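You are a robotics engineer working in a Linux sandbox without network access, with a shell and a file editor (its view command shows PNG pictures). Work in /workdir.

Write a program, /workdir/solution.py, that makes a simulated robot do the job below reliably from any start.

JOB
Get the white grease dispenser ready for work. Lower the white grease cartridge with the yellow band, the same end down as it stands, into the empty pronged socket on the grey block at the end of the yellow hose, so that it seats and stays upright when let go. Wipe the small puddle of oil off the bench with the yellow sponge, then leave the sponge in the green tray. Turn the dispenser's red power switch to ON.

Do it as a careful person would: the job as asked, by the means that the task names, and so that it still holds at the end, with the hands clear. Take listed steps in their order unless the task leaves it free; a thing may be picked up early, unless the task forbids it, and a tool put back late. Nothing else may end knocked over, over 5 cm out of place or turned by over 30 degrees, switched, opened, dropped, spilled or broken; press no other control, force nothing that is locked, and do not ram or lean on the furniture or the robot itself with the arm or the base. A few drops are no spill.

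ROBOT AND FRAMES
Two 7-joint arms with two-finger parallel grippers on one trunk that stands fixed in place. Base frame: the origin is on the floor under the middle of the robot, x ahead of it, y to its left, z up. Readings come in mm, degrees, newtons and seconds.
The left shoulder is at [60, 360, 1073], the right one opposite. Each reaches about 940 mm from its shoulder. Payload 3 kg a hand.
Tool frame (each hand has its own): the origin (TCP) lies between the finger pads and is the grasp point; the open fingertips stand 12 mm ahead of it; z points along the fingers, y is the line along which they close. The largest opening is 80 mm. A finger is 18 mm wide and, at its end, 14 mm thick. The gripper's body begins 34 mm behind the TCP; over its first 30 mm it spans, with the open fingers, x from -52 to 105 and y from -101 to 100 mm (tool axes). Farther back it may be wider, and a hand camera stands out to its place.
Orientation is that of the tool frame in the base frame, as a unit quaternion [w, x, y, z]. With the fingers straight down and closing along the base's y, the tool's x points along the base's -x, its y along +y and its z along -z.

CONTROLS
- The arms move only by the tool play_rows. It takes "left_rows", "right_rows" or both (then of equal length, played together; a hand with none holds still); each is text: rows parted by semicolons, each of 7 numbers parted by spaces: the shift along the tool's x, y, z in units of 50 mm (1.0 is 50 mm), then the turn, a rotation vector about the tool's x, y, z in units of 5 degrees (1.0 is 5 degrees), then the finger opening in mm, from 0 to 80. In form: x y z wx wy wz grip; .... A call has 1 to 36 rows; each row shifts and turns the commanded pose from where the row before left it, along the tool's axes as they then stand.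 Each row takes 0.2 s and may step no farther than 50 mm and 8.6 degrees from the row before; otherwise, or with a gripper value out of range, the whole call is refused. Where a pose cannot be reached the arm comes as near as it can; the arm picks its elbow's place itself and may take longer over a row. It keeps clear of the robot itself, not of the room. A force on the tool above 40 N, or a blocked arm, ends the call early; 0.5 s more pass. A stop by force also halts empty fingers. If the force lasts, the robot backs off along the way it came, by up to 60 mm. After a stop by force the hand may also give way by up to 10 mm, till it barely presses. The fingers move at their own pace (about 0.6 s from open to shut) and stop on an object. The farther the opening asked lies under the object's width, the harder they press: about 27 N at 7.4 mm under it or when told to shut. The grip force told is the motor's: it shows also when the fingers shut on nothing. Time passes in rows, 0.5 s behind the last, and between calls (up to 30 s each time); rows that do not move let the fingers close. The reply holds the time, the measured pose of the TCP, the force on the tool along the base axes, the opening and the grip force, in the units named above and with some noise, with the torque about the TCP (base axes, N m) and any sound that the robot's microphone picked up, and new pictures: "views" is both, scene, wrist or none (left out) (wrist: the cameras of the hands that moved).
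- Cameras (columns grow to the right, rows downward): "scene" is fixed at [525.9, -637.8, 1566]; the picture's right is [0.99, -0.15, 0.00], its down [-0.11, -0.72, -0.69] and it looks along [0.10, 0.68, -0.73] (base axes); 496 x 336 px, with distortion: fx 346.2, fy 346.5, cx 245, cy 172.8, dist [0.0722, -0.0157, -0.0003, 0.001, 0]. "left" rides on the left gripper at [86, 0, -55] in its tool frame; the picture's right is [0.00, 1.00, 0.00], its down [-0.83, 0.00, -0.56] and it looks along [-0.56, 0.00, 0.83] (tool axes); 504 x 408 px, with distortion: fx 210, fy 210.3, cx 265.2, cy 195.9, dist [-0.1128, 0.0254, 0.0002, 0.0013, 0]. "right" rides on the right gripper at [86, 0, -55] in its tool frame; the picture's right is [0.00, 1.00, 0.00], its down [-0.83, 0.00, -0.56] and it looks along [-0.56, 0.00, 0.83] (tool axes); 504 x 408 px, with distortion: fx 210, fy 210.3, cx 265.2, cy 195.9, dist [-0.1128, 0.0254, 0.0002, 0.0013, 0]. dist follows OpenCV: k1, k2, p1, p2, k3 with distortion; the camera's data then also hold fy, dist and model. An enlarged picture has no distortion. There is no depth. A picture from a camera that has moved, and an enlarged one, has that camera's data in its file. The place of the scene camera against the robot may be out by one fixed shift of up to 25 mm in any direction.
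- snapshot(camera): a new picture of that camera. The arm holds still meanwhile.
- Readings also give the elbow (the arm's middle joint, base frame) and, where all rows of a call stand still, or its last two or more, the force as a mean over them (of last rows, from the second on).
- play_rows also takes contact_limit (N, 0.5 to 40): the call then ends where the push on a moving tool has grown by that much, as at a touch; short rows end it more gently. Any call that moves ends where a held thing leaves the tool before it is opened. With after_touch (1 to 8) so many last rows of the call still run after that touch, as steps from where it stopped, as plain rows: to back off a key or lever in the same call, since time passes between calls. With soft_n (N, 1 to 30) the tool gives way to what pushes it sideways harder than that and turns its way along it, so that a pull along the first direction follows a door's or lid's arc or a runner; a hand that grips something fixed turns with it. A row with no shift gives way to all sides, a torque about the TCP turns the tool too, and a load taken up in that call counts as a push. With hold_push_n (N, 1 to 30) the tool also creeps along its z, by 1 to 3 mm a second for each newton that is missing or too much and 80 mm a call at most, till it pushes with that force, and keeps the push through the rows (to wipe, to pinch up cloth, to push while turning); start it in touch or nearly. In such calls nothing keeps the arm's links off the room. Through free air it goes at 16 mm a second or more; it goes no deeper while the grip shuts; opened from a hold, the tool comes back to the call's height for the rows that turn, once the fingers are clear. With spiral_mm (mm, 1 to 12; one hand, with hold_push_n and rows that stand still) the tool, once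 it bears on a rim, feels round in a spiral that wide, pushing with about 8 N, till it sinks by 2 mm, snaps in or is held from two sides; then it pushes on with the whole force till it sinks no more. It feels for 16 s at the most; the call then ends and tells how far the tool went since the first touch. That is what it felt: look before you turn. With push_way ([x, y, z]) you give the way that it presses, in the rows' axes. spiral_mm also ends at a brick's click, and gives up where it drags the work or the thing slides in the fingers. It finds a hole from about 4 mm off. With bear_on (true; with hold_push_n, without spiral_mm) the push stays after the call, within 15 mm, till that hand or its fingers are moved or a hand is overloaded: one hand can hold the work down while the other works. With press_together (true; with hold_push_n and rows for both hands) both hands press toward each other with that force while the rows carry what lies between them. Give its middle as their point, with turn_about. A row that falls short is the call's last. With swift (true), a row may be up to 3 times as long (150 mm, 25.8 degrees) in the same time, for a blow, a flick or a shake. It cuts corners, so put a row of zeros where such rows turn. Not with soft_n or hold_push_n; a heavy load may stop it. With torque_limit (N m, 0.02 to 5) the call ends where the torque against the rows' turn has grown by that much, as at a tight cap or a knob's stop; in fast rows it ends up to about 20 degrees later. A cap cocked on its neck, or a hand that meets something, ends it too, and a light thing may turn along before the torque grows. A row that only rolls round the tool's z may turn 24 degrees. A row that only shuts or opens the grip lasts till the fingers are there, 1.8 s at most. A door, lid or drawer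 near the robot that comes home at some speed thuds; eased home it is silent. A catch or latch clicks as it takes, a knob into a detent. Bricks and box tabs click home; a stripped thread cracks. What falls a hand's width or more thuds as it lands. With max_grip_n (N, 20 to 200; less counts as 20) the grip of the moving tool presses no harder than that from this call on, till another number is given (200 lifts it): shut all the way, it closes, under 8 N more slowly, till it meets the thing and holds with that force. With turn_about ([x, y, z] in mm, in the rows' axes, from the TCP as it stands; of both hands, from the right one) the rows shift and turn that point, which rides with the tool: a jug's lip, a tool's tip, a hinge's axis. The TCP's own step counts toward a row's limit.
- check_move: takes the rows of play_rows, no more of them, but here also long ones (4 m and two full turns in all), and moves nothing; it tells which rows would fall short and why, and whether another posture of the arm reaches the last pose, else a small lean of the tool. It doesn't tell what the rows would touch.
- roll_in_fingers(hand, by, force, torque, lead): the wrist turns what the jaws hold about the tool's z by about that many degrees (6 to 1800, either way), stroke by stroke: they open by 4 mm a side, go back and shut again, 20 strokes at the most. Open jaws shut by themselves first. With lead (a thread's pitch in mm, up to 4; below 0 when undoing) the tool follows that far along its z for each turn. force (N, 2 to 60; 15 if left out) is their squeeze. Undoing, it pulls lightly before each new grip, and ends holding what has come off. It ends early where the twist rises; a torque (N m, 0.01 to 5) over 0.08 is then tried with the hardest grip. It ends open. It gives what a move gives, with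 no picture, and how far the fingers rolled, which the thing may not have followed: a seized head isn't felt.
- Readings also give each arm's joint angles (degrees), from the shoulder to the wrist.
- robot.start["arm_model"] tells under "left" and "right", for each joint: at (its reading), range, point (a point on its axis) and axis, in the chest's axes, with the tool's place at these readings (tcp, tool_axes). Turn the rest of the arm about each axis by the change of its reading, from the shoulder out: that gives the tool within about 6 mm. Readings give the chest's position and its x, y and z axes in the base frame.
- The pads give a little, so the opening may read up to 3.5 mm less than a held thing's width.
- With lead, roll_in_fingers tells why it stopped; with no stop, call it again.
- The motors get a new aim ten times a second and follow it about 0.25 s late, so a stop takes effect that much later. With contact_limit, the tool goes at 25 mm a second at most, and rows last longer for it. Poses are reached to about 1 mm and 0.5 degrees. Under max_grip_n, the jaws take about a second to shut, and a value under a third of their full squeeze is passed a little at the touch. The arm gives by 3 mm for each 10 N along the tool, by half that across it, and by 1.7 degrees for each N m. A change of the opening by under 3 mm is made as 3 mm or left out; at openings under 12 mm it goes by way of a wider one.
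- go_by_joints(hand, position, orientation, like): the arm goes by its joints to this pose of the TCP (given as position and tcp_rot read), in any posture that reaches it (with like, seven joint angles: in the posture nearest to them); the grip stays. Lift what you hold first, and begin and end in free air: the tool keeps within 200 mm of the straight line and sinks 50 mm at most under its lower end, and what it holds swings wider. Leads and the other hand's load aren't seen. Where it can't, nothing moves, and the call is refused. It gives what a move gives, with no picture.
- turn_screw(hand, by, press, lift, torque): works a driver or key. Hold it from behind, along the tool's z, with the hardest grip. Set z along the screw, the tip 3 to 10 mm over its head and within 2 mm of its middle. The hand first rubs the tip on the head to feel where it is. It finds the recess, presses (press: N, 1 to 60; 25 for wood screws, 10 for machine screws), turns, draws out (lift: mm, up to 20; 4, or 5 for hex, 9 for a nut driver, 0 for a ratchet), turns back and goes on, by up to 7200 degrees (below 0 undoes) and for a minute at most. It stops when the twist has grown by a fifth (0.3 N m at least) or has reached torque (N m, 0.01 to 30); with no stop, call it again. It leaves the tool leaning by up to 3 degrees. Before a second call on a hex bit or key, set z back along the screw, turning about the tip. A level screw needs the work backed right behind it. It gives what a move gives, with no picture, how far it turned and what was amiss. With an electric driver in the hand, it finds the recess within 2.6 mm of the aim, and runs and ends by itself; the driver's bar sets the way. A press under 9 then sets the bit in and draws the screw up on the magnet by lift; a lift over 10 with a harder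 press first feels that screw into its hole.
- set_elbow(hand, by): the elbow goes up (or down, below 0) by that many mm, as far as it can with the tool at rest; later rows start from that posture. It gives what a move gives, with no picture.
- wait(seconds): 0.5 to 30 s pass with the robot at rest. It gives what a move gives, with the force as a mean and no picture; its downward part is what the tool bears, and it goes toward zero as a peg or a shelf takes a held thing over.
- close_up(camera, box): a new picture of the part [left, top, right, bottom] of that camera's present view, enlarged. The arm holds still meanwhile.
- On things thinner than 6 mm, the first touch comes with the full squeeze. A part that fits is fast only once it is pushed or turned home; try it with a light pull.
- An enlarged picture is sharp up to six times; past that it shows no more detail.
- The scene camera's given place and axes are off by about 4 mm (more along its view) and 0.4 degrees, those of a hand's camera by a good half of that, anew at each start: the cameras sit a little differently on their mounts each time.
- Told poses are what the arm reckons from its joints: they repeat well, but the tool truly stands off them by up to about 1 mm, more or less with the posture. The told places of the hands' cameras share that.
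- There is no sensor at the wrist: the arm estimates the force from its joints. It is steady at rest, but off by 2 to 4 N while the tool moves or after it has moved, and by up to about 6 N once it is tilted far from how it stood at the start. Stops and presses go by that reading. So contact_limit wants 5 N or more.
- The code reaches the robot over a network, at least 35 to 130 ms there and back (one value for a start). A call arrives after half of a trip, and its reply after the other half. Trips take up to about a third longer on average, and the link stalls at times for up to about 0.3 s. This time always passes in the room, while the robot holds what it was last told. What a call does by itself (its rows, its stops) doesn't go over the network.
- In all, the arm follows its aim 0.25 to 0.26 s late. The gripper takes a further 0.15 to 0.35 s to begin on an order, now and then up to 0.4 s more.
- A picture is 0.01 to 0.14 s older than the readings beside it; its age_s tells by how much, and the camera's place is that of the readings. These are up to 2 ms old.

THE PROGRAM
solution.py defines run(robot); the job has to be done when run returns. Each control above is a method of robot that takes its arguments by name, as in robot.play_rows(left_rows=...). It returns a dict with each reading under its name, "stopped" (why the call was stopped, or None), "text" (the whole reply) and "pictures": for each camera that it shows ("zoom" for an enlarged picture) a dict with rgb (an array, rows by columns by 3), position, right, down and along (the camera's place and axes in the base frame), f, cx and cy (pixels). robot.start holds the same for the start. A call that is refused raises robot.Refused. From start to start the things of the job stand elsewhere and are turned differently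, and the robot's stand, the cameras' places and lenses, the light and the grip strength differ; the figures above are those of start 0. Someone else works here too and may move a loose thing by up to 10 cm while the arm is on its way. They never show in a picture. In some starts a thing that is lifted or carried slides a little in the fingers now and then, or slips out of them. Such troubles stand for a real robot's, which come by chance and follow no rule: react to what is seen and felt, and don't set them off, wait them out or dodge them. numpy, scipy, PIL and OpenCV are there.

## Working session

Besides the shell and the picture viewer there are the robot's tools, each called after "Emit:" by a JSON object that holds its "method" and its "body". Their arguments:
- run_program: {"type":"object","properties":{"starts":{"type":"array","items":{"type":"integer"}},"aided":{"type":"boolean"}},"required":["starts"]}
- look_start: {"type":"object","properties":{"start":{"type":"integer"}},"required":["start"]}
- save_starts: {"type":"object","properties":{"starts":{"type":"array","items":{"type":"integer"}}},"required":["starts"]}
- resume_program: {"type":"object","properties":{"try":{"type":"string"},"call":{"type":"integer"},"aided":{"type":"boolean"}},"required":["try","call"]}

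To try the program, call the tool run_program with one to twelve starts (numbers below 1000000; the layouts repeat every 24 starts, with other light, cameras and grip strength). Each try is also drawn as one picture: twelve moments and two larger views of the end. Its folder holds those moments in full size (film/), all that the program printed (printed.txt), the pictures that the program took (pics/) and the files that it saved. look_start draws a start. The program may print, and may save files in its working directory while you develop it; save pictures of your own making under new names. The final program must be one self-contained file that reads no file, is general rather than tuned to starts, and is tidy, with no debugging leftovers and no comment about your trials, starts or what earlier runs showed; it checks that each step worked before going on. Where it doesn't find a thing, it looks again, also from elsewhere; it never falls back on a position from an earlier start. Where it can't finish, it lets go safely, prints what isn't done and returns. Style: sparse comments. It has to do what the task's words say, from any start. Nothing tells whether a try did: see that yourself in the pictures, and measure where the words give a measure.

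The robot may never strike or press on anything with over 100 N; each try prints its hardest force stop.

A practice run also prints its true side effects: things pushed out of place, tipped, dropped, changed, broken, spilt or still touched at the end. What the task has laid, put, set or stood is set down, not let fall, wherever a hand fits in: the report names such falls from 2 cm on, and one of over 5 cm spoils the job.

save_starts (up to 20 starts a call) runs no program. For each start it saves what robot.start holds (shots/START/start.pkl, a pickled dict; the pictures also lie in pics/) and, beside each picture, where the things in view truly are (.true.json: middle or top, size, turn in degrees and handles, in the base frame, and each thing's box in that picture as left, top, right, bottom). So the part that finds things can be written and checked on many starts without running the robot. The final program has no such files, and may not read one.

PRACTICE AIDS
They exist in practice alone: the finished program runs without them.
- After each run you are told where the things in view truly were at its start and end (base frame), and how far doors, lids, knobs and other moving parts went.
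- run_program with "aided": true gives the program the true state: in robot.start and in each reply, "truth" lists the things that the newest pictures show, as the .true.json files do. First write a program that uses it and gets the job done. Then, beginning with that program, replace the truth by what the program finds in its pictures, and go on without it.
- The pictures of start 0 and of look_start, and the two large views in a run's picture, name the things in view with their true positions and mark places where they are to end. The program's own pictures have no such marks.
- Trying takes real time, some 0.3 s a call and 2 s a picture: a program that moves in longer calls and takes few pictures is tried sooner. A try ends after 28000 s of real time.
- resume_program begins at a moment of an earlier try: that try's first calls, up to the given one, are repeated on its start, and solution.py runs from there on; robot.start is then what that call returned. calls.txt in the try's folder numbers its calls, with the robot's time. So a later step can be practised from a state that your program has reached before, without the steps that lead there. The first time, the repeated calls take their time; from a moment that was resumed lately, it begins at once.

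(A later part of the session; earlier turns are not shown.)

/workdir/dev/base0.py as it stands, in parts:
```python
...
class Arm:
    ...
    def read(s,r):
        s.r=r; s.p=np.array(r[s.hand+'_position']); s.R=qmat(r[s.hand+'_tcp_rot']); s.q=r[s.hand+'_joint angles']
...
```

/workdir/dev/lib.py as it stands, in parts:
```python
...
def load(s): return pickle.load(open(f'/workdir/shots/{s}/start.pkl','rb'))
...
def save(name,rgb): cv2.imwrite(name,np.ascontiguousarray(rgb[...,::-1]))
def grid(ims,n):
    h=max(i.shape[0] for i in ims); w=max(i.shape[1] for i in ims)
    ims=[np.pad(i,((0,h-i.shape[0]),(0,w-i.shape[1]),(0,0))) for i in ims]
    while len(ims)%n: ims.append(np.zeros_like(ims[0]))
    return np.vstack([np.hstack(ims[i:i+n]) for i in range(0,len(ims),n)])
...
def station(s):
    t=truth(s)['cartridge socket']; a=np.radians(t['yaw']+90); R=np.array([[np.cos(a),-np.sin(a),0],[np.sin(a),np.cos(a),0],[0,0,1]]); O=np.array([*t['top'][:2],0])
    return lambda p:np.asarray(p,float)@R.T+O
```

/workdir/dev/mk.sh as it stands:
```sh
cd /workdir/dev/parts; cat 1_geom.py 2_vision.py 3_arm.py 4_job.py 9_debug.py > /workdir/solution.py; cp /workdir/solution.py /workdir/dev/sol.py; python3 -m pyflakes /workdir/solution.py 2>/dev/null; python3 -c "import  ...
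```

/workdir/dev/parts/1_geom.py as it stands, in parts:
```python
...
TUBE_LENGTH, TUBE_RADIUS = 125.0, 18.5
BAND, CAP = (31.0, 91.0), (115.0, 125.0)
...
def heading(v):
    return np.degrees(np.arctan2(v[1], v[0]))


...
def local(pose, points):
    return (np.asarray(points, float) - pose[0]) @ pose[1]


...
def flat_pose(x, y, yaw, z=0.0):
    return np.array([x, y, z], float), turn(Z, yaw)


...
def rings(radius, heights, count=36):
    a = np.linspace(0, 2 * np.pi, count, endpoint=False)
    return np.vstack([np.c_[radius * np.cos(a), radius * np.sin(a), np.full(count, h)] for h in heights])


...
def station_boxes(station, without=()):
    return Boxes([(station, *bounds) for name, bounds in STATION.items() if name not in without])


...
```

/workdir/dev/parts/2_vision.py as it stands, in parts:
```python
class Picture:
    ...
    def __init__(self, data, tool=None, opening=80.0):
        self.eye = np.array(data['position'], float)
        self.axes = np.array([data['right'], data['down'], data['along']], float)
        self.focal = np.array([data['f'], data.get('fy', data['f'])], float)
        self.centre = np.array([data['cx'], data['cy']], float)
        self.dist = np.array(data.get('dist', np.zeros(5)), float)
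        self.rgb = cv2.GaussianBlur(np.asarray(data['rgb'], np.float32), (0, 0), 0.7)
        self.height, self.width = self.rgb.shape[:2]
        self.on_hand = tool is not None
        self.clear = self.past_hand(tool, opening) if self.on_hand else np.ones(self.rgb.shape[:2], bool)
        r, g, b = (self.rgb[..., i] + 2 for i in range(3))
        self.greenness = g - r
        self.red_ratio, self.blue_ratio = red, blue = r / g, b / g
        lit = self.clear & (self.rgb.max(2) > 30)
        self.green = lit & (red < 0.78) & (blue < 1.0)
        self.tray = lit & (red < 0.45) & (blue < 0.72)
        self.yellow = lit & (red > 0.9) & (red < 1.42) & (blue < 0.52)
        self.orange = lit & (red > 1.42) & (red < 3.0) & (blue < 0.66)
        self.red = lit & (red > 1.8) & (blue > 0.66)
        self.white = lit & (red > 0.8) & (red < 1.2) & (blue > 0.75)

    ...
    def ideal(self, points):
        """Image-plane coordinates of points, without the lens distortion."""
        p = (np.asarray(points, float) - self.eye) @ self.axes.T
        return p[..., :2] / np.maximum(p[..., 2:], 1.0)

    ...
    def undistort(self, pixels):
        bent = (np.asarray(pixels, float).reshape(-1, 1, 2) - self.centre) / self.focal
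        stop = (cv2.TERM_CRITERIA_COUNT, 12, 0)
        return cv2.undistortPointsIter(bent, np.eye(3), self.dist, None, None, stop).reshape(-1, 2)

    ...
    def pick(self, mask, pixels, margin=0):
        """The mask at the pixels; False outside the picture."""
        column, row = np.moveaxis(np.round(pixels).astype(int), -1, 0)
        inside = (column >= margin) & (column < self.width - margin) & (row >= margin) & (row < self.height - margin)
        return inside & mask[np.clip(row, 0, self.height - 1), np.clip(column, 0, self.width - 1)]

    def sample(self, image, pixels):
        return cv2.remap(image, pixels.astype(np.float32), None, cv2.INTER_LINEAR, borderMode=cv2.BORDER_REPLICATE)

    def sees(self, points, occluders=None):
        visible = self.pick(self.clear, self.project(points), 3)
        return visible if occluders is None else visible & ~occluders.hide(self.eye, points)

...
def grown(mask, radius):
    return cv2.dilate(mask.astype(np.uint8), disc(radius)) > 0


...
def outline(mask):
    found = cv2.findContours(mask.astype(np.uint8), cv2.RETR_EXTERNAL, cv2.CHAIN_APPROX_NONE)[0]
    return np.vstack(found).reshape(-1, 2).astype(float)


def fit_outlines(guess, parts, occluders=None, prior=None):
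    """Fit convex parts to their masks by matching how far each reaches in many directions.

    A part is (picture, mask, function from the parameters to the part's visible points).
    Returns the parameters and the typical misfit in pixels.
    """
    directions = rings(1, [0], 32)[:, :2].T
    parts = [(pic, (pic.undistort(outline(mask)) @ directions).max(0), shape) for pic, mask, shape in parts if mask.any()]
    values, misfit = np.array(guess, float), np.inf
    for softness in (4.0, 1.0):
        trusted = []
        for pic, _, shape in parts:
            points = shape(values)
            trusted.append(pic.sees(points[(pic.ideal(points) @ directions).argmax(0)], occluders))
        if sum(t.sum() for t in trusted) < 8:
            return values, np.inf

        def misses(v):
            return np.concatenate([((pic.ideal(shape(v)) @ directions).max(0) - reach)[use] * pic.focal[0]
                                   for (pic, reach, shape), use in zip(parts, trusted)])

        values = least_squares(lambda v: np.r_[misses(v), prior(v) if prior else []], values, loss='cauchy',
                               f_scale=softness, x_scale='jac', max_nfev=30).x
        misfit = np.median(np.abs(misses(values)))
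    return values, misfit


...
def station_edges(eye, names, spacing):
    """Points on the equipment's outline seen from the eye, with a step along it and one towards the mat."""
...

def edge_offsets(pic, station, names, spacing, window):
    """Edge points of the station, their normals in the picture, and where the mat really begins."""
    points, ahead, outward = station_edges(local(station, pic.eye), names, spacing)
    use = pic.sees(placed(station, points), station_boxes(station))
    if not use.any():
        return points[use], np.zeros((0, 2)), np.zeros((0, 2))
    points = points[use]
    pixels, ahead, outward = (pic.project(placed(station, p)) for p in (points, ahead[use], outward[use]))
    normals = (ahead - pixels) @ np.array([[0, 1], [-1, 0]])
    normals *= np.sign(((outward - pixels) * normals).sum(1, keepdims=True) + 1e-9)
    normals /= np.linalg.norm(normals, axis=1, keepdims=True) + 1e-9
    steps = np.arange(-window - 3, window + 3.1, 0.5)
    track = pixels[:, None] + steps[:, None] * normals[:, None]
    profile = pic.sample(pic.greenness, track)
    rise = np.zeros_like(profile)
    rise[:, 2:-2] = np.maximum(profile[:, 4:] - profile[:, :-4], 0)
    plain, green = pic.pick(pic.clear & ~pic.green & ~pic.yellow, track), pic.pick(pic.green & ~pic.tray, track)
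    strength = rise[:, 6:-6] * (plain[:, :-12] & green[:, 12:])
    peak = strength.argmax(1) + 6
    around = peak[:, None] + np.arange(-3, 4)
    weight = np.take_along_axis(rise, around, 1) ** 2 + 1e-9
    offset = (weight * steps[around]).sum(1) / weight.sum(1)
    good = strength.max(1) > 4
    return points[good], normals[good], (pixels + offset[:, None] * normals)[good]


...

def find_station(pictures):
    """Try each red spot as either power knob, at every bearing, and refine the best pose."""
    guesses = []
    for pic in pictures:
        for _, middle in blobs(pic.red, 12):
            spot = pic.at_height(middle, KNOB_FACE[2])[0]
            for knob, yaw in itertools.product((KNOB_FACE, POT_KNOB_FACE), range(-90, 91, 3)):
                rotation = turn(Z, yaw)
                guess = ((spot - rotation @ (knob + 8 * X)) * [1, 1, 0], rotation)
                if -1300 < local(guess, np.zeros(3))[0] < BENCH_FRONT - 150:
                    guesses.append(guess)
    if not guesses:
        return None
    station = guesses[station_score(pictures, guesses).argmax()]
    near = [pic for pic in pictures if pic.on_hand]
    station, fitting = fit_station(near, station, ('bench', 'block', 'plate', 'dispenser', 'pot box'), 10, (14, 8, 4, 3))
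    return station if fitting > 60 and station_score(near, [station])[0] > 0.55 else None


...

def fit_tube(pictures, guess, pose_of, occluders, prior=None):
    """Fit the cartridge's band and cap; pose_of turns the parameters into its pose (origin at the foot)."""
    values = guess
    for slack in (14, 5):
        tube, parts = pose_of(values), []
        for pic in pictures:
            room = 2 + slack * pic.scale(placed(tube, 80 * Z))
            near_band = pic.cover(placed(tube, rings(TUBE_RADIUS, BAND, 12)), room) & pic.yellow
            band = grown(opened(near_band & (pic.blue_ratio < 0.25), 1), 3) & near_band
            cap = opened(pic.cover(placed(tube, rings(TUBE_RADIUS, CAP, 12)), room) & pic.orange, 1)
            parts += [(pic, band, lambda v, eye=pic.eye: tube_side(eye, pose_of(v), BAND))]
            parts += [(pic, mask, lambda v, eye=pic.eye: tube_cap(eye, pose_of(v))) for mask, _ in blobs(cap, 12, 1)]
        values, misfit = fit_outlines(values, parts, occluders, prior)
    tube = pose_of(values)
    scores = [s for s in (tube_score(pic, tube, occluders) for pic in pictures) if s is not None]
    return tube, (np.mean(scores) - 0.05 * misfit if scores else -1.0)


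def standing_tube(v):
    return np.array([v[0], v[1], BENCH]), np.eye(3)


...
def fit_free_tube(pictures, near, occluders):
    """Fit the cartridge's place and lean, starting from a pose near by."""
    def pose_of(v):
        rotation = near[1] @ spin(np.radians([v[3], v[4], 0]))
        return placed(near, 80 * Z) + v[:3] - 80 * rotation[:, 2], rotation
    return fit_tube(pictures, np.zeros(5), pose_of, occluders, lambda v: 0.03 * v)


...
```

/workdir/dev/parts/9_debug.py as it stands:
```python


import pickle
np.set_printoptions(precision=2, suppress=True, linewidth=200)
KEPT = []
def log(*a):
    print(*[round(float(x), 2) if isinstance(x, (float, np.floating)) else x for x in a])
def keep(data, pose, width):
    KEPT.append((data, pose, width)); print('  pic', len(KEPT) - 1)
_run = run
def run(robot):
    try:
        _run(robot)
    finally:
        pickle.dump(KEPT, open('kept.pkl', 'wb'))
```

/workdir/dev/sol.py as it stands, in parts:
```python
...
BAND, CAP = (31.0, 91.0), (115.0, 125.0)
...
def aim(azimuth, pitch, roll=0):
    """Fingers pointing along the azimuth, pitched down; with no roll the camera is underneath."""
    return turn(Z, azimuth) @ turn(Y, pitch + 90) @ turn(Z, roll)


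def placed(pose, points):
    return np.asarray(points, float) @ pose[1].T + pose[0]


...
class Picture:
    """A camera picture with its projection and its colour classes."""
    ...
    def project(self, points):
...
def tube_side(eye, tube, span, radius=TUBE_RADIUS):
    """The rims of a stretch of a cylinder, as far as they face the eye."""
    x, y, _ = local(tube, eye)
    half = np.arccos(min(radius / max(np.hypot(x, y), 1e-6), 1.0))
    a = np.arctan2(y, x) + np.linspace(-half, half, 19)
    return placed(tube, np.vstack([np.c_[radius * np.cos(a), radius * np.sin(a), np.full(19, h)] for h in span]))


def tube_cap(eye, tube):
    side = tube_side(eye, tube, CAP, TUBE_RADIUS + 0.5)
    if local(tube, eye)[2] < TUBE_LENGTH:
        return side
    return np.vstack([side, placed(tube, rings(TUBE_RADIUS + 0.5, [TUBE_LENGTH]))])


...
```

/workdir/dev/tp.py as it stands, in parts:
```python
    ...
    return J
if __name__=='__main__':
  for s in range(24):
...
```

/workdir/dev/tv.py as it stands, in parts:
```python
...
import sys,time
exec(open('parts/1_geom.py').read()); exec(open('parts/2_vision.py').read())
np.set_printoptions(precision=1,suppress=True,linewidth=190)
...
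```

View /workdir/runs/008_start0/film.png

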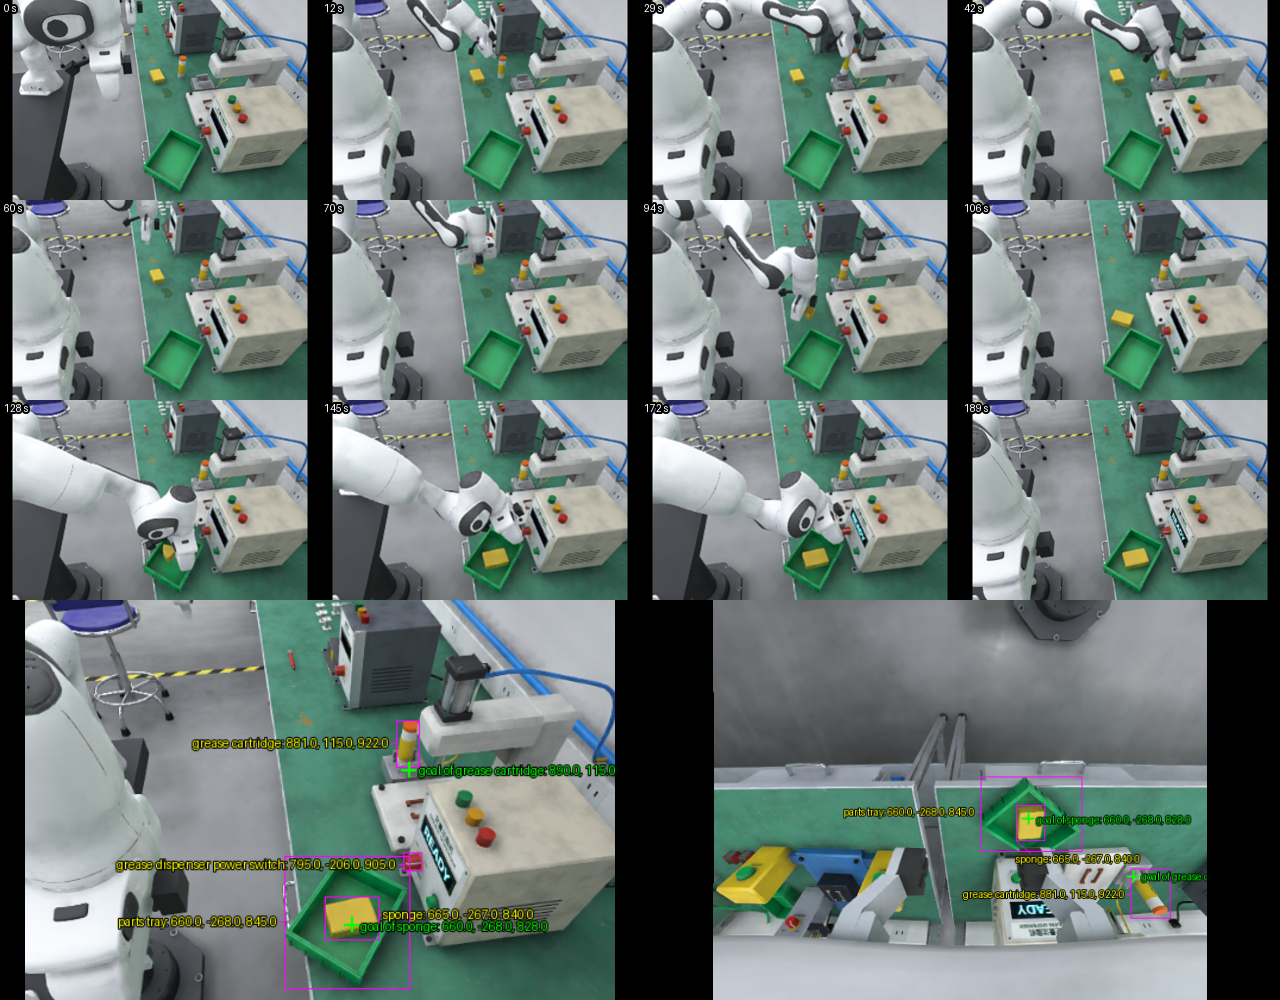

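```bash
cd /workdir; head -110 runs/008_start0/printed.txt | cut -c1-190
```

```text
station [889.57 113.88   0.  ] -0.02
right play 7 {} at [ 400.  -410.4 1162.8] err [-0.24 -0.32 -0.2 ] w 80.0 F [-0.2, 1.5, -0.5] t 2.7  
left play 11 {} at [861.1 128.4 982.5] err [ 0.51 -0.25  1.23] w 80.0 F [1.3, 0.6, 0.7] t 6.3  
  pic 0
  pic 1
socket [890.92 114.22   0.  ] 0.35 188
left play 7 {} at [ 709.9  242.4 1076.2] err [ 0.61  0.36 -1.13] w 80.0 F [0.4, -0.2, 1.6] t 9.4  
  pic 2
found cartridge [805.9  225.34 820.  ] [-84.88 111.23 820.  ] 0.0 [0. 0. 1.]
plan left grasp az -10.0 pitch 50.0 drop az -30.0 [890.92 114.22 860.  ]
left play 4 {} at [754.5 234.  986.9] err [-0.76 -0.27 -0.38] w 80.0 F [2.3, 1.1, 1.2] t 11.9  
  pic 3
closing in [806.18 225.24 820.  ] [ 0.27 -0.1   0.  ] 0.87
left play 4 {} at [781.5 230.1 957.1] err [0.64 0.39 0.46] w 60.1 F [1.3, 0.3, 0.8] t 13.5  
  pic 4
closing in [805.92 225.33 820.  ] [ 0.02 -0.01  0.  ] 0.77
left play 4 {} at [805.9 224.9 925.9] err [-0.02 -0.43 -0.1 ] w 60.1 F [0.8, 2.6, 0.5] t 15.1  
left fingers 0 35.9
left play 9 {} at [ 805.9  224.6 1021.9] err [ 0.  -0.3 -0.5] w 35.9 F [1.4, 2.4, -2.1] t 19.4  
  pic 5
in hand [-5.25  4.03  1.64] grip [ 8.05 -5.14 -6.85] [-0.16 -0.06  0.98] 0.92
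left play 7 {} at [ 901.6  113.3 1019.3] err [-0.85 -0.08 -0.57] w 35.9 F [2.6, 2.7, 0.8] t 21.6  
  pic 6
in hand [-0.98 -0.5   1.03] grip [ 9.78 -5.71 -7.41] [-0.03  0.01  1.  ] 0.94
left play 2 {} at [ 903.9  113.7 1007.7] err [-0.34  0.67 -0.17] w 35.9 F [3.1, 1.4, 0.3] t 22.8  
left play 13 {'contact_limit': 6.0} at [905.5 112.9 971.7] err [ 1.26 -0.13 14.83] w 35.9 F [3.8, 0.8, 1.6] t 25.9 stopped in row 12 (left hand): the force on the tool changed by as much as 
left play 4 {'contact_limit': 6.0} at [904.6 112.1 971.9] err [ 0.36 -0.93 15.03] w 35.9 F [2.9, 0.8, 0.9] t 27.1 stopped in row 3 (left hand): the force on the tool changed by as much as wa
left play 6 {} at [ 904.7  111.8 1028.3] err [ 0.1 -0.3 -0.6] w 35.9 F [2.0, 1.4, -0.5] t 29.0  
  pic 7
in hand [-0.65  0.01 -0.06] grip [ 9.24 -5.63 -7.54] [0. 0. 1.] 0.95
left play 3 {} at [ 904.   113.3 1008.1] err [0.18 0.17 0.61] w 35.9 F [1.5, 1.6, 2.4] t 30.4  
left play 13 {'contact_limit': 6.0} at [903.6 113.5 971.7] err [-0.22  0.37 15.21] w 35.9 F [2.3, 2.4, 3.3] t 33.4 stopped in row 12 (left hand): the force on the tool changed by as much as 
left play 4 {'contact_limit': 6.0} at [903.7 113.5 971.7] err [-0.12  0.37 15.21] w 35.9 F [2.3, 2.6, 3.2] t 34.6 stopped in row 3 (left hand): the force on the tool changed by as much as wa
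left play 6 {} at [ 903.3  113.3 1028.2] err [-0.4 -0.2 -0.5] w 35.9 F [2.7, 2.4, -0.8] t 36.4  
  pic 8
in hand [ 1.94 -0.37 -1.1 ] grip [ 8.28 -5.36 -6.99] [ 0.03 -0.01  1.  ] 0.95
left play 3 {} at [ 903.1  113.9 1008.7] err [0.3  0.47 0.82] w 35.9 F [2.2, 0.8, 1.5] t 37.8  
left play 1 {} at [ 902.9  114.  1008.2] err [0.1  0.57 0.32] w 35.9 F [2.2, 2.0, -0.2] t 38.6  
left play 13 {'contact_limit': 6.0} at [902.3 113.1 965.9] err [-0.5  -0.33  9.02] w 35.9 F [3.0, 2.1, 1.7] t 42.0 stopped in row 13 (left hand): the force on the tool changed by as much as 
left play 3 {'contact_limit': 6.0} at [902.2 113.1 965.9] err [-0.6  -0.33  9.02] w 35.9 F [3.4, 2.1, 1.9] t 43.2 stopped in row 3 (left hand): the force on the tool changed by as much as wa
left fingers 60 59.7
left play 7 {} at [ 872.9  135.9 1025.5] err [-0.04  0.17  0.27] w 59.7 F [1.8, 1.0, 0.6] t 46.2  
  pic 9
in socket [ -4.44  -5.12 854.62] [ 0.05 -0.02  1.  ] 0.94
left play 7 {} at [ 650.4  148.8 1035.8] err [ 0.03  0.33 -0.03] w 59.7 F [3.8, 0.9, 1.0] t 48.5  
  pic 10
oil [-213.  -40.  820.] [-163.   28.  820.]
left play 11 {} at [ 400.   409.7 1163.7] err [ 0.04 -0.22  0.7 ] w 59.7 F [2.1, 0.0, -0.5] t 51.9  
right play 9 {} at [ 624.2 -275.1 1049.9] err [ 1.01 -0.31 -0.93] w 80.0 F [-0.8, -1.0, 0.0] t 54.3  
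  pic 11
found tray [ 663.28 -268.25  820.  ] [-228.14 -382.17  820.  ] 49.55 [0. 0. 1.]
right play 9 {} at [ 398.8 -411.  1161.7] err [-1.44 -0.92 -1.3 ] w 80.0 F [0.6, 2.2, 1.4] t 57.1  
left play 9 {} at [ 630.1  239.7 1065.2] err [ 1.    0.21 -0.63] w 59.7 F [0.8, 0.2, 2.3] t 59.6  
  pic 12
found sponge [671.78 230.81 835.  ] [-218.99  116.88  835.  ] 98.89 [0. 0. 1.]
left fingers 80 80.0
left play 11 {} at [671.7 230.7 931.9] err [-0.08 -0.11 -0.1 ] w 80.0 F [0.4, 1.1, 1.5] t 63.8  
  pic 13
closing in [670.27 229.06 835.  ] [-1.52 -1.75  0.  ] 0.66
left play 4 {} at [671.2 228.5 886.7] err [ 0.93 -0.56 -0.3 ] w 75.7 F [1.4, 0.9, 1.4] t 65.4  
  pic 14
closing in [670.37 229.46 835.  ] [-1.41 -1.34  0.  ] 1.08
left play 4 {} at [669.  229.5 842.1] err [-1.37  0.04  0.1 ] w 75.7 F [1.8, 0.4, 1.9] t 67.0  
left fingers 0 18.3
left play 5 {} at [669.7 229.7 907.3] err [-0.25 -0.19 -1.1 ] w 17.9 F [1.5, -0.8, 1.9] t 70.4  
left play 6 {} at [644.5 108.3 896.8] err [-0.39  0.33 -0.2 ] w 17.9 F [1.1, 2.2, 1.5] t 72.5  
left play 3 {} at [645.6 108.  856.1] err [0.71 0.03 0.1 ] w 17.9 F [0.8, -0.1, 1.2] t 73.7  
left play 6 {'contact_limit': 5} at [645.1 106.7 845. ] err [ 0.21 -1.27  9.  ] w 17.9 F [1.4, 1.3, 2.4] t 75.4 stopped in row 6 (left hand): the force on the tool changed by as much as was 
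left play 3 {'contact_limit': 5} at [644.7 107.6 843.1] err [-0.19 -0.37  7.1 ] w 17.9 F [1.8, 0.8, 3.7] t 76.7 stopped in row 3 (left hand): the force on the tool changed by as much as was 
left play 17 {'hold_push_n': 6} at [647.3 104.  841.4] err [ 2.41  1.03 -1.7 ] w 17.9 F [7.7, 0.5, 5.0] t 80.7  
left play 19 {'hold_push_n': 6} at [645.2 108.  841.5] err [0.31 0.03 0.1 ] w 17.9 F [7.0, -0.7, 4.9] t 85.1  
left play 4 {} at [642.4 107.4 898.8] err [-2.88 -0.68 -2.7 ] w 17.9 F [2.5, 0.2, 1.4] t 86.5  
left play 14 {} at [738.6  95.6 989.8] err [-0.24 -1.   -0.  ] w 17.9 F [0.6, -0.4, -0.5] t 90.0  
  pic 15
oil left None 1.0
left play 10 {} at [653.1 -66.9 902.1] err [ 1.94 -0.8   0.1 ] w 17.9 F [1.4, -0.3, 1.0] t 93.6  
left play 4 {'contact_limit': 8} at [650.9 -66.1 857.6] err [-0.26 -0.   -0.4 ] w 17.9 F [0.8, 0.4, 0.6] t 96.0  
left play 5 {'contact_limit': 5} at [651.4 -66.7 845.1] err [ 0.24 -0.6   7.1 ] w 17.9 F [0.1, 1.8, 2.4] t 97.7 stopped in row 5 (left hand): the force on the tool changed by as much as was 
left play 2 {'contact_limit': 5} at [650.9 -65.8 844. ] err [-0.26  0.3   6.  ] w 17.9 F [1.3, -1.1, 2.6] t 98.9 stopped in row 2 (left hand): the force on the tool changed by as much as was
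left fingers 68 67.9
left play 6 {} at [651.1 -66.6 921.3] err [-0.06 -0.5  -0.7 ] w 67.9 F [1.0, 0.5, 1.4] t 102.1  
left play 17 {} at [ 398.1  408.1 1165.2] err [-1.86 -1.82  2.2 ] w 67.9 F [0.5, 0.1, 1.1] t 106.2  
left play 1 {} at [ 400.1  409.8 1163.5] err [ 0.14 -0.12  0.5 ] w 67.9 F [0.1, 0.0, 0.7] t 107.0  
right play 12 {} at [ 612.9  -85.8 1067.3] err [ 0.53 -0.81 -0.53] w 80.0 F [0.6, 1.6, -0.4] t 110.8  
  pic 16
found sponge [651.09 -66.51 835.  ] [-240.07 -180.41  835.  ] 149.01 [0. 0. 1.]
right play 9 {} at [650.8 -65.5 931.8] err [-0.29  1.01 -0.2 ] w 80.0 F [0.0, 0.3, -0.8] t 114.2  
  pic 17
closing in [650.05 -67.5  835.  ] [-1.05 -0.99  0.  ] 1.06
right play 4 {} at [650.1 -66.8 887.1] err [0.05 0.7  0.1 ] w 76.0 F [-0.2, 0.5, 1.5] t 115.7  
  pic 18
closing in [650.04 -67.51 835.  ] [-1.05 -1.    0.  ] 1.22
right play 4 {} at [650.  -67.7 841.5] err [-0.04 -0.19 -0.5 ] w 76.0 F [-1.6, 1.7, 0.7] t 117.3  
right fingers 0 18.3
right play 5 {} at [649.9 -67.6 906.8] err [-0.36  0.36 -1.5 ] w 18.3 F [-0.4, 1.4, -1.8] t 122.3  
right play 12 {} at [ 646.8 -270.4 1062.5] err [-0.21  0.33  0.54] w 17.9 F [-1.6, 2.4, -0.3] t 125.5  
  pic 19
found tray [ 664.   -267.99  820.  ] [-227.42 -381.91  820.  ] 49.54 [0. 0. 1.]
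right play 8 {} at [ 664.1 -267.7  906.2] err [0.1  0.29 0.2 ] w 17.9 F [0.0, 0.4, 1.4] t 128.1  
right play 4 {'contact_limit': 8} at [ 664.8 -268.6  861.8] err [ 0.8  -0.61 -0.2 ] w 17.9 F [0.1, 1.5, 0.5] t 130.4  
right play 5 {'contact_limit': 5} at [ 664.5 -268.5  850.1] err [ 0.5  -0.51  8.1 ] w 18.3 F [1.1, 0.7, 2.6] t 132.1 stopped in row 5 (right hand): the force on the tool changed by as much a
right play 3 {'contact_limit': 5} at [ 664.5 -267.9  845.6] err [0.5  0.09 3.6 ] w 18.7 F [0.9, -0.9, 4.8] t 133.3  
right fingers 68 68.2
right play 6 {} at [ 663.1 -267.9  921.9] err [-0.9   0.09 -4.1 ] w 68.2 F [0.1, 0.0, -1.2] t 137.4  
right play 1 {} at [ 663.7 -268.5  925.5] err [-0.3  -0.51 -0.5 ] w 68.2 F [-1.2, 1.2, -1.0] t 138.2  
right play 4 {} at [ 621.7 -274.5 1055.7] err [ 0.25 -0.02 -0.13] w 68.2 F [-1.3, 1.6, -1.2] t 139.7  
  pic 20
yellow in tray 47006.92 [260.27 790.56]
yellow in tray 5726.06 [51.82 52.52]
right play 6 {} at [ 745.7 -206.4  963.1] err [-0.59  0.57  0.09] w 68.2 F [-1.0, -1.5, 1.1] t 142.4  
```

```bash
cd /workdir/dev; cat > kv.py <<'E'
import sys, pickle, glob, numpy as np, cv2
from lib import *
import sol
from sol import *
def kept(n):
    d=glob.glob(f'/workdir/runs/{int(n):03d}_*')[0]
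    return pickle.load(open(d+'/kept.pkl','rb'))
def P(k): return Picture(*k)
def dots(im,pic,pts,col=(255,0,255),k=1):
    for p in pic.project(pts):
        cv2.circle(im,tuple(np.round((p+.5)*k-.5).astype(int)),1,col,-1)
def up(k,f=1): 
    im=np.ascontiguousarray(np.asarray(k[0]['rgb'],np.uint8)); return cv2.resize(im,None,fx=f,fy=f,interpolation=cv2.INTER_CUBIC)
if __name__=='__main__':
    K=kept(sys.argv[1]); ids=[int(a) for a in sys.argv[2:]]
    ims=[]
    for i in ids:
        im=up(K[i]); im=cv2.resize(im,(504,408)); cv2.putText(im,str(i),(5,20),0,0.7,(255,0,255),2); ims.append(im)
    save('/tmp/v.png',grid(ims,min(3,len(ims))))
E
python3 kv.py 8 3 4 5 6 7 9
```

```text
(no output)
```

View /tmp/v.png

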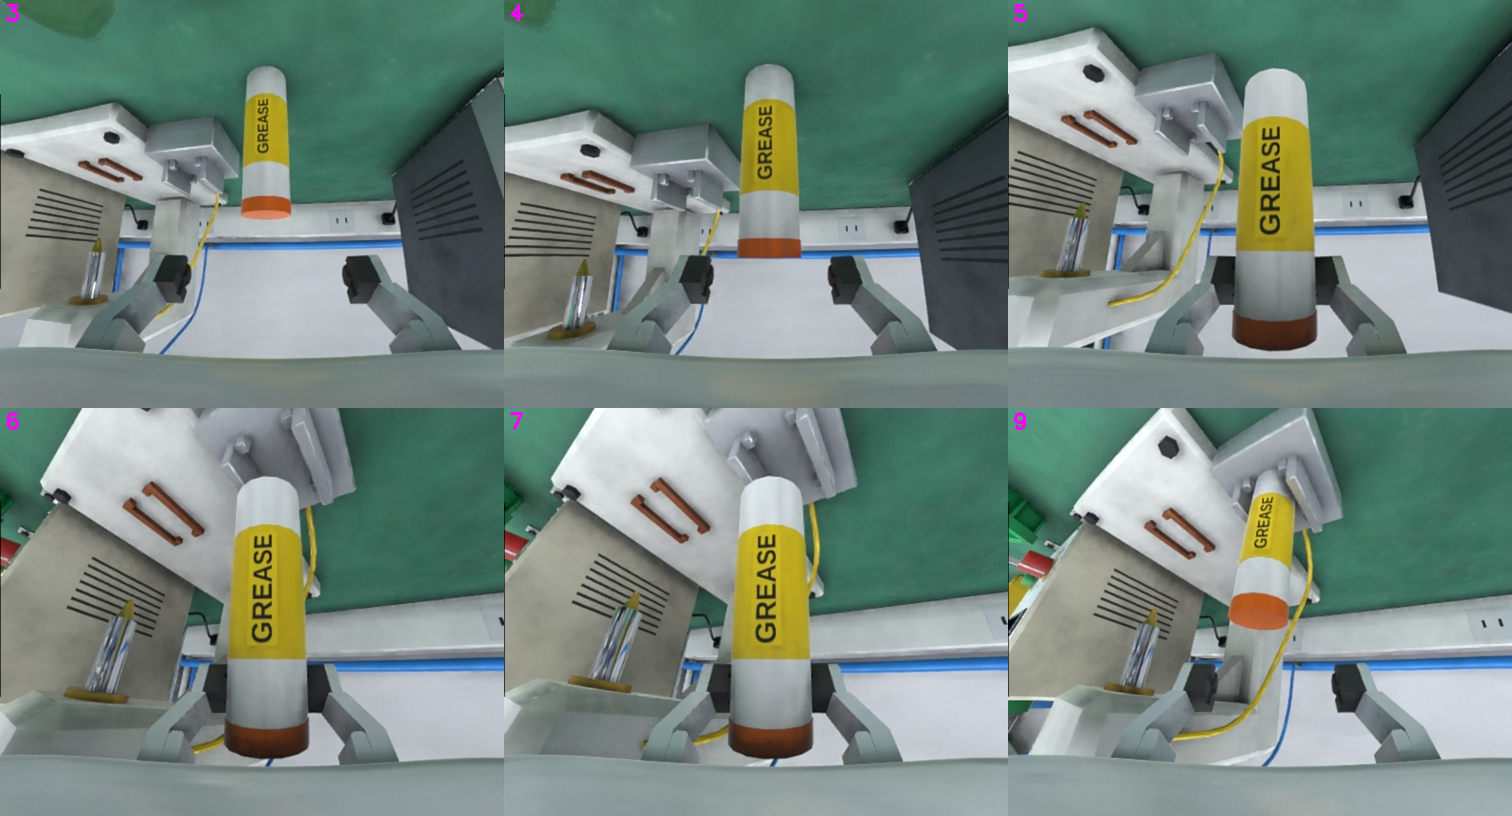

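```bash
cd /workdir/dev; cat > t1.py <<'E'
from kv import *
K=kept(8)
ims=[]
for i in (5,6):
    pic=P(K[i]); im=up(K[i],2); pose=K[i][1]
    for m,c in ((pic.orange,(0,0,255)),(pic.yellow,(255,0,0)),(~pic.clear,(0,255,255))):
        mm=cv2.resize(m.astype(np.uint8),None,fx=2,fy=2,interpolation=0)
        cs=cv2.findContours(mm,cv2.RETR_LIST,cv2.CHAIN_APPROX_NONE)[0]; cv2.drawContours(im,cs,-1,c,1)
    R=aim(0,50); inh=(np.array([0,0,0])+R.T@(-106*Z),R.T)
    tube=(placed(pose,inh[0]),pose[1]@inh[1])
    dots(im,pic,np.vstack([tube_side(pic.eye,tube,BAND),tube_cap(pic.eye,tube),tube_side(pic.eye,tube,(0,))]),k=2)
    ims.append(im[:,300:760])
    print(pic.rgb[335,230:305:8])
save('/tmp/v.png',grid(ims,2))
E
python3 t1.py
```

```text
[[60.3  40.48 32.76]
 [67.82 36.79 21.8 ]
 [70.13 37.77 22.48]
 [71.43 38.31 23.04]
 [68.   36.22 21.96]
 [66.03 35.72 20.88]
 [63.49 35.93 22.2 ]
 [67.76 37.6  22.28]
 [66.35 37.74 23.56]
 [59.9  39.74 32.03]]
[[45.06 33.27 27.83]
 [55.53 32.67 21.05]
 [63.06 35.35 19.8 ]
 [64.24 35.13 19.96]
 [68.32 36.25 19.06]
 [70.23 36.72 20.46]
 [66.51 36.08 21.27]
 [63.48 35.36 21.13]
 [60.9  35.24 22.78]
 [53.57 36.69 29.92]]
```

View /tmp/v.png

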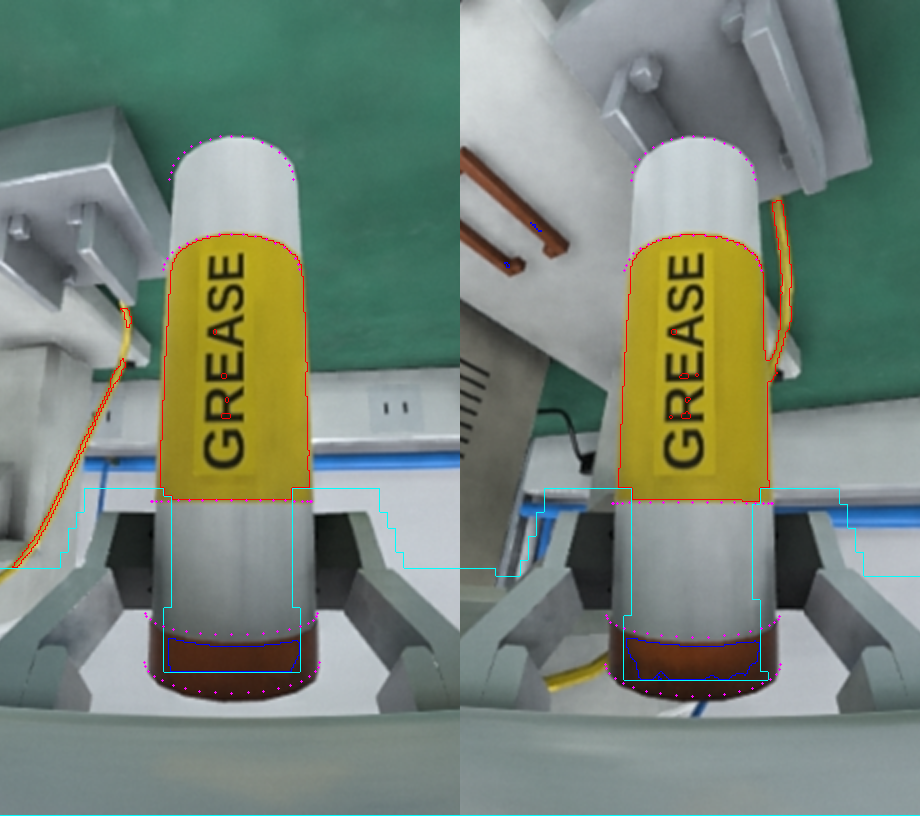

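```bash
cd /workdir/dev; python3 - <<'E'
p='parts/1_geom.py'; s=open(p).read()
s=s.replace("self.greenness = g - r\n","self.greenness, self.warmth = g - r, r - b\n")
open(p,'w').write(s)

p='parts/2_vision.py'; s=open(p).read()
old=s[s.index("    directions = rings(1, [0], 32)"):s.index("        if sum(t.sum() for t in trusted) < 8")]
new='''    directions = rings(1, [0], 32)[:, :2].T
    measured = []
    for pic, mask, shape in parts:
        if mask.any():
            pixels = outline(mask)
            reach = pic.undistort(pixels) @ directions
            uncut = pic.pick(~grown(~pic.clear, 2), pixels[reach.argmax(0)], 2)
            measured.append((pic, reach.max(0), uncut, shape))
    values, misfit = np.array(guess, float), np.inf
    for softness in (4.0, 1.0):
        trusted = []
        for pic, _, uncut, shape in measured:
            points = shape(values)
            trusted.append(uncut & pic.sees(points[(pic.ideal(points) @ directions).argmax(0)], occluders))
'''
s=s.replace(old,new).replace("for (pic, reach, shape), use in zip(parts, trusted)])","for (pic, reach, _, shape), use in zip(measured, trusted)])")

old=s[s.index("def edge_offsets"):s.index("def find_station")]
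new='''def trace_edges(pic, pose, edges, image, window, occluders, inner=None, outer=None):
    """Where the image really rises across the model's edges: their points, normals and found pixels.

    An edge point comes with a step along its edge and one towards the side where the image is higher.
    """
    use = pic.sees(placed(pose, edges[0]), occluders)
    points = edges[0][use]
    if not use.any():
        return points, np.zeros((0, 2)), np.zeros((0, 2))
    pixels, ahead, higher = (pic.project(placed(pose, column[use])) for column in edges)
    normals = (ahead - pixels) @ np.array([[0, 1], [-1, 0]])
    normals *= np.sign(((higher - pixels) * normals).sum(1, keepdims=True) + 1e-9)
    normals /= np.linalg.norm(normals, axis=1, keepdims=True) + 1e-9
    steps = np.arange(-window - 3, window + 3.1, 0.5)
    track = pixels[:, None] + steps[:, None] * normals[:, None]
    profile = pic.sample(image, track)
    rise = np.zeros_like(profile)
    rise[:, 2:-2] = np.maximum(profile[:, 4:] - profile[:, :-4], 0)
    strength = rise[:, 6:-6] * (pic.pick(outer, track)[:, :-12] & pic.pick(inner, track)[:, 12:])
    around = strength.argmax(1)[:, None] + 6 + np.arange(-3, 4)
    weight = np.take_along_axis(rise, around, 1) ** 2 + 1e-9
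    offset = (weight * steps[around]).sum(1) / weight.sum(1)
    good = strength.max(1) > 4
    return points[good], normals[good], (pixels + offset[:, None] * normals)[good]


def fit_edges(pictures, guess, pose_of, trace, windows, stiffness=0.05):
    """Pull a model onto the edges that trace finds, in ever narrower windows; also returns how many points fit."""
    values, fitting = np.array(guess, float), 0
    for window in windows:
        found = [(pic, *trace(pic, pose_of(values), window)) for pic in pictures]

        def misses(v):
            return np.concatenate([((pic.project(placed(pose_of(v), points)) - targets) * normals).sum(1)
                                   for pic, points, normals, targets in found])

        if len(misses(values)) < 15:
            return values, 0
        start = values
        values = least_squares(lambda v: np.r_[misses(v), (v - start) * stiffness], start, loss='soft_l1', f_scale=window / 5).x
        fitting = (np.abs(misses(values)) < windows[-1] / 2).sum()
    return values, fitting


def fit_station(pictures, station, names, spacing, windows):
    """Refine the station's pose on its outline against the mat."""
    def trace(pic, pose, window):
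        edges = station_edges(local(pose, pic.eye), names, spacing)
        mat, other = pic.green & ~pic.tray, pic.clear & ~pic.green & ~pic.yellow
        return trace_edges(pic, pose, edges, pic.greenness, window, station_boxes(pose), mat, other)

    guess = [*station[0][:2], heading(station[1][:, 0])]
    values, fitting = fit_edges(pictures, guess, lambda v: flat_pose(*v), trace, windows)
    return flat_pose(*values), fitting


'''
s=s.replace(old,new).replace("occluders, inner=None, outer=None):","occluders, inner, outer):")

new='''def tube_edges(eye):
    """The borders of band and cap seen from the eye, each with a step along it and one into the colour."""
    half = np.arccos(min(TUBE_RADIUS / max(np.hypot(*eye[:2]), 1e-6), 1.0))
    arc, sides = np.linspace(-0.8, 0.8, 15) * half, np.repeat([-half, half], 10)
    heights = np.tile(np.linspace(BAND[0] + 6, BAND[1] - 6, 10), 2)

    def at(bearing, height):
        bearing = bearing + np.arctan2(eye[1], eye[0])
        return np.c_[TUBE_RADIUS * np.cos(bearing), TUBE_RADIUS * np.sin(bearing), np.broadcast_to(height, bearing.shape)]

    found = [(at(arc, h), at(arc + 0.05, h), at(arc, h + into)) for h, into in ((BAND[0], 1), (BAND[1], -1), (CAP[0], 1))]
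    found.append((at(sides, heights), at(sides, heights + 1), at(sides / 2, heights)))
    return [np.vstack(column) for column in zip(*found)]


def fit_tube('''
s=s.replace("def fit_tube(",new,1)
s=s.replace('''        values, misfit = fit_outlines(values, parts, occluders, prior)
    tube = pose_of(values)
''','''        values, misfit = fit_outlines(values, parts, occluders, prior)

    def trace(pic, tube, window):
        coloured = pic.yellow | pic.orange
        return trace_edges(pic, tube, tube_edges(local(tube, pic.eye)), pic.warmth, window, occluders, coloured, ~coloured)

    tube = pose_of(fit_edges(pictures, values, pose_of, trace, (6, 4, 2), 0.1)[0])
''')
open(p,'w').write(s)
E
sh mk.sh; cat > t2.py <<'E'
from kv import *
K=kept(8)
st=flat_pose(890,115,0)
occ=station_boxes(st)
for i in (2,3,4):
    pic=P(K[i]); t,s=fit_tube([pic],[803,225],standing_tube,occ); print(i,t[0],s)
    t,s=fit_free_tube([pic],standing_tube([803,225]),occ); print('  free',t[0],t[1][:,2],s)
for i in (5,6,7,8):
    pic=P(K[i]); pose=K[i][1]
    R=aim(0,50); inh=(np.array([0,0,0])+R.T@(-106*Z),R.T)
    tube=(placed(pose,inh[0]),pose[1]@inh[1])
    t,s=fit_free_tube([pic],tube,None); print(i,local(tube,t[0]),local(tube,placed(t,106*Z)),tube[1].T@t[1][:,2],s)
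pic=P(K[9]); t,s=fit_free_tube([pic],(np.array([890,115,860.]),np.eye(3)),occ); print(t[0],t[1][:,2],s)
E
python3 t2.py; cat tv.py
```

```text
from lib import *
import sys,time
exec(open('parts/1_geom.py').read()); exec(open('parts/2_vision.py').read())
np.set_printoptions(precision=1,suppress=True,linewidth=190)
def pics(d):
    o={}
    for c in ('left','right'):
        w,x,y,z=d[c+'_tcp_rot']; o[c]=Picture(d['pictures'][c],(np.array(d[c+'_position']),Rotation.from_quat([x,y,z,w]).as_matrix()),d[c+'_gripper_width'])
    o['scene']=Picture(d['pictures']['scene']); return o
def wrap(a,m=180): return (a+m/2)%m-m/2
if __name__=='__main__':
  for s in range(int(sys.argv[1]),int(sys.argv[2])):
    d=load(s); t=truth(s); t0=time.time(); P=pics(d)
    st=find_station(list(P.values())); k=t['cartridge socket']
    if st is None: print(s,'NO STATION'); continue
    out=[f"{s} st {st[0][:2]-k['top'][:2]} {heading(st[1][:,0])-k['yaw']-90:.1f} {station_score([P['left'],P['right']],[st])[0]:.2f} {time.time()-t0:.1f}s"]
    tb={c:find_tube(p,st) for c,p in P.items()}
    out.append('tube '+' '.join('-' if v is None else str(v[0][:2]-t['grease cartridge']['centre'][:2])+('L' if v[1][2,2]<.5 else '') for v in tb.values()))
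    cs=np.array(t['sponge']['corners']); e=cs[1]-cs[0] if np.linalg.norm(cs[1]-cs[0])>70 else cs[2]-cs[1]
    v=[find_sponge(p,st,tb[c]) for c,p in P.items()]
    out.append('sp '+' '.join('-' if x is None else str(np.r_[x[0][:2]-t['sponge']['centre'][:2],wrap(heading(x[1][:,0])-heading(e))])+('L' if x[1][2,2]<.5 else '') for x in v))
    v=[find_tray(p,st) for p in P.values()]
    out.append('tray '+' '.join('-' if x is None else str(np.r_[x[0][:2]-t['parts tray']['centre'][:2],wrap(heading(x[1][:,0])-t['parts tray']['yaw'])]) for x in v))
    v=find_oil(P['left'],st,station_boxes(st))[0]
    out.append('oil '+('-' if v is None else f'{local(st,v).mean(0)[:2]} {4*len(v)}'))
    print(' | '.join(out).replace('  ',' ').replace('  ',' '),f'{time.time()-t0:.1f}s')Traceback (most recent call last):
  File "/workdir/dev/t2.py", line 6, in <module>
    pic=P(K[i]); t,s=fit_tube([pic],[803,225],standing_tube,occ); print(i,t[0],s)
                     ~~~~~~~~^^^^^^^^^^^^^^^^^^^^^^^^^^^^^^^^^^^
  File "/workdir/dev/sol.py", line 514, in fit_tube
    tube = pose_of(fit_edges(pictures, values, pose_of, trace, (6, 4, 2), 0.1)[0])
                   ~~~~~~~~~^^^^^^^^^^^^^^^^^^^^^^^^^^^^^^^^^^^^^^^^^^^^^^^^^^
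  File "/workdir/dev/sol.py", line 403, in fit_edges
    found = [(pic, *trace(pic, pose_of(values), window)) for pic in pictures]
                    ~~~~~^^^^^^^^^^^^^^^^^^^^^^^^^^^^^^
  File "/workdir/dev/sol.py", line 512, in trace
    return trace_edges(pic, tube, tube_edges(local(tube, pic.eye)), pic.warmth, window, occluders, coloured, ~coloured)
                                                                    ^^^^^^^^^^
AttributeError: 'Picture' object has no attribute 'warmth'
```

```bash
cd /workdir/dev; grep -n "^class Picture" parts/*; sed -i 's/        self.greenness = g - r$/        self.greenness, self.warmth = g - r, r - b/' parts/2_vision.py; sh mk.sh; python3 t2.py
```

```text
parts/2_vision.py:1:class Picture:
2 [804.26 225.6  820.  ] 0.9128499552223827
  free [807.35 225.17 813.48] [ 0.02 -0.01  1.  ] 0.9535094185799018
3 [804.97 225.53 820.  ] 0.8501897331531396
  free [804.55 225.77 820.02] [ 0.01 -0.    1.  ] 0.9610215830290638
4 [804.92 225.81 820.  ] 0.7714916997225855
  free [805.77 225.77 821.08] [-0.04  0.    1.  ] 0.8255381911907602
5 [-1.41  1.31 -0.35] [  1.98   0.41 105.59] [ 0.03 -0.01  1.  ] 0.6956119270471799
6 [-1.46  0.92 -0.87] [  2.72   0.15 105.05] [ 0.04 -0.01  1.  ] 0.7615872018473839
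7 [-0.43  1.06 -0.48] [  2.4    0.17 105.48] [ 0.03 -0.01  1.  ] 0.6811093034938542
8 [-1.66  0.96 -0.57] [  2.12   0.24 105.36] [ 0.04 -0.01  1.  ] 0.6852539105339478
[883.74 114.03 857.7 ] [ 0.02 -0.01  1.  ] 0.9592190132036195
```

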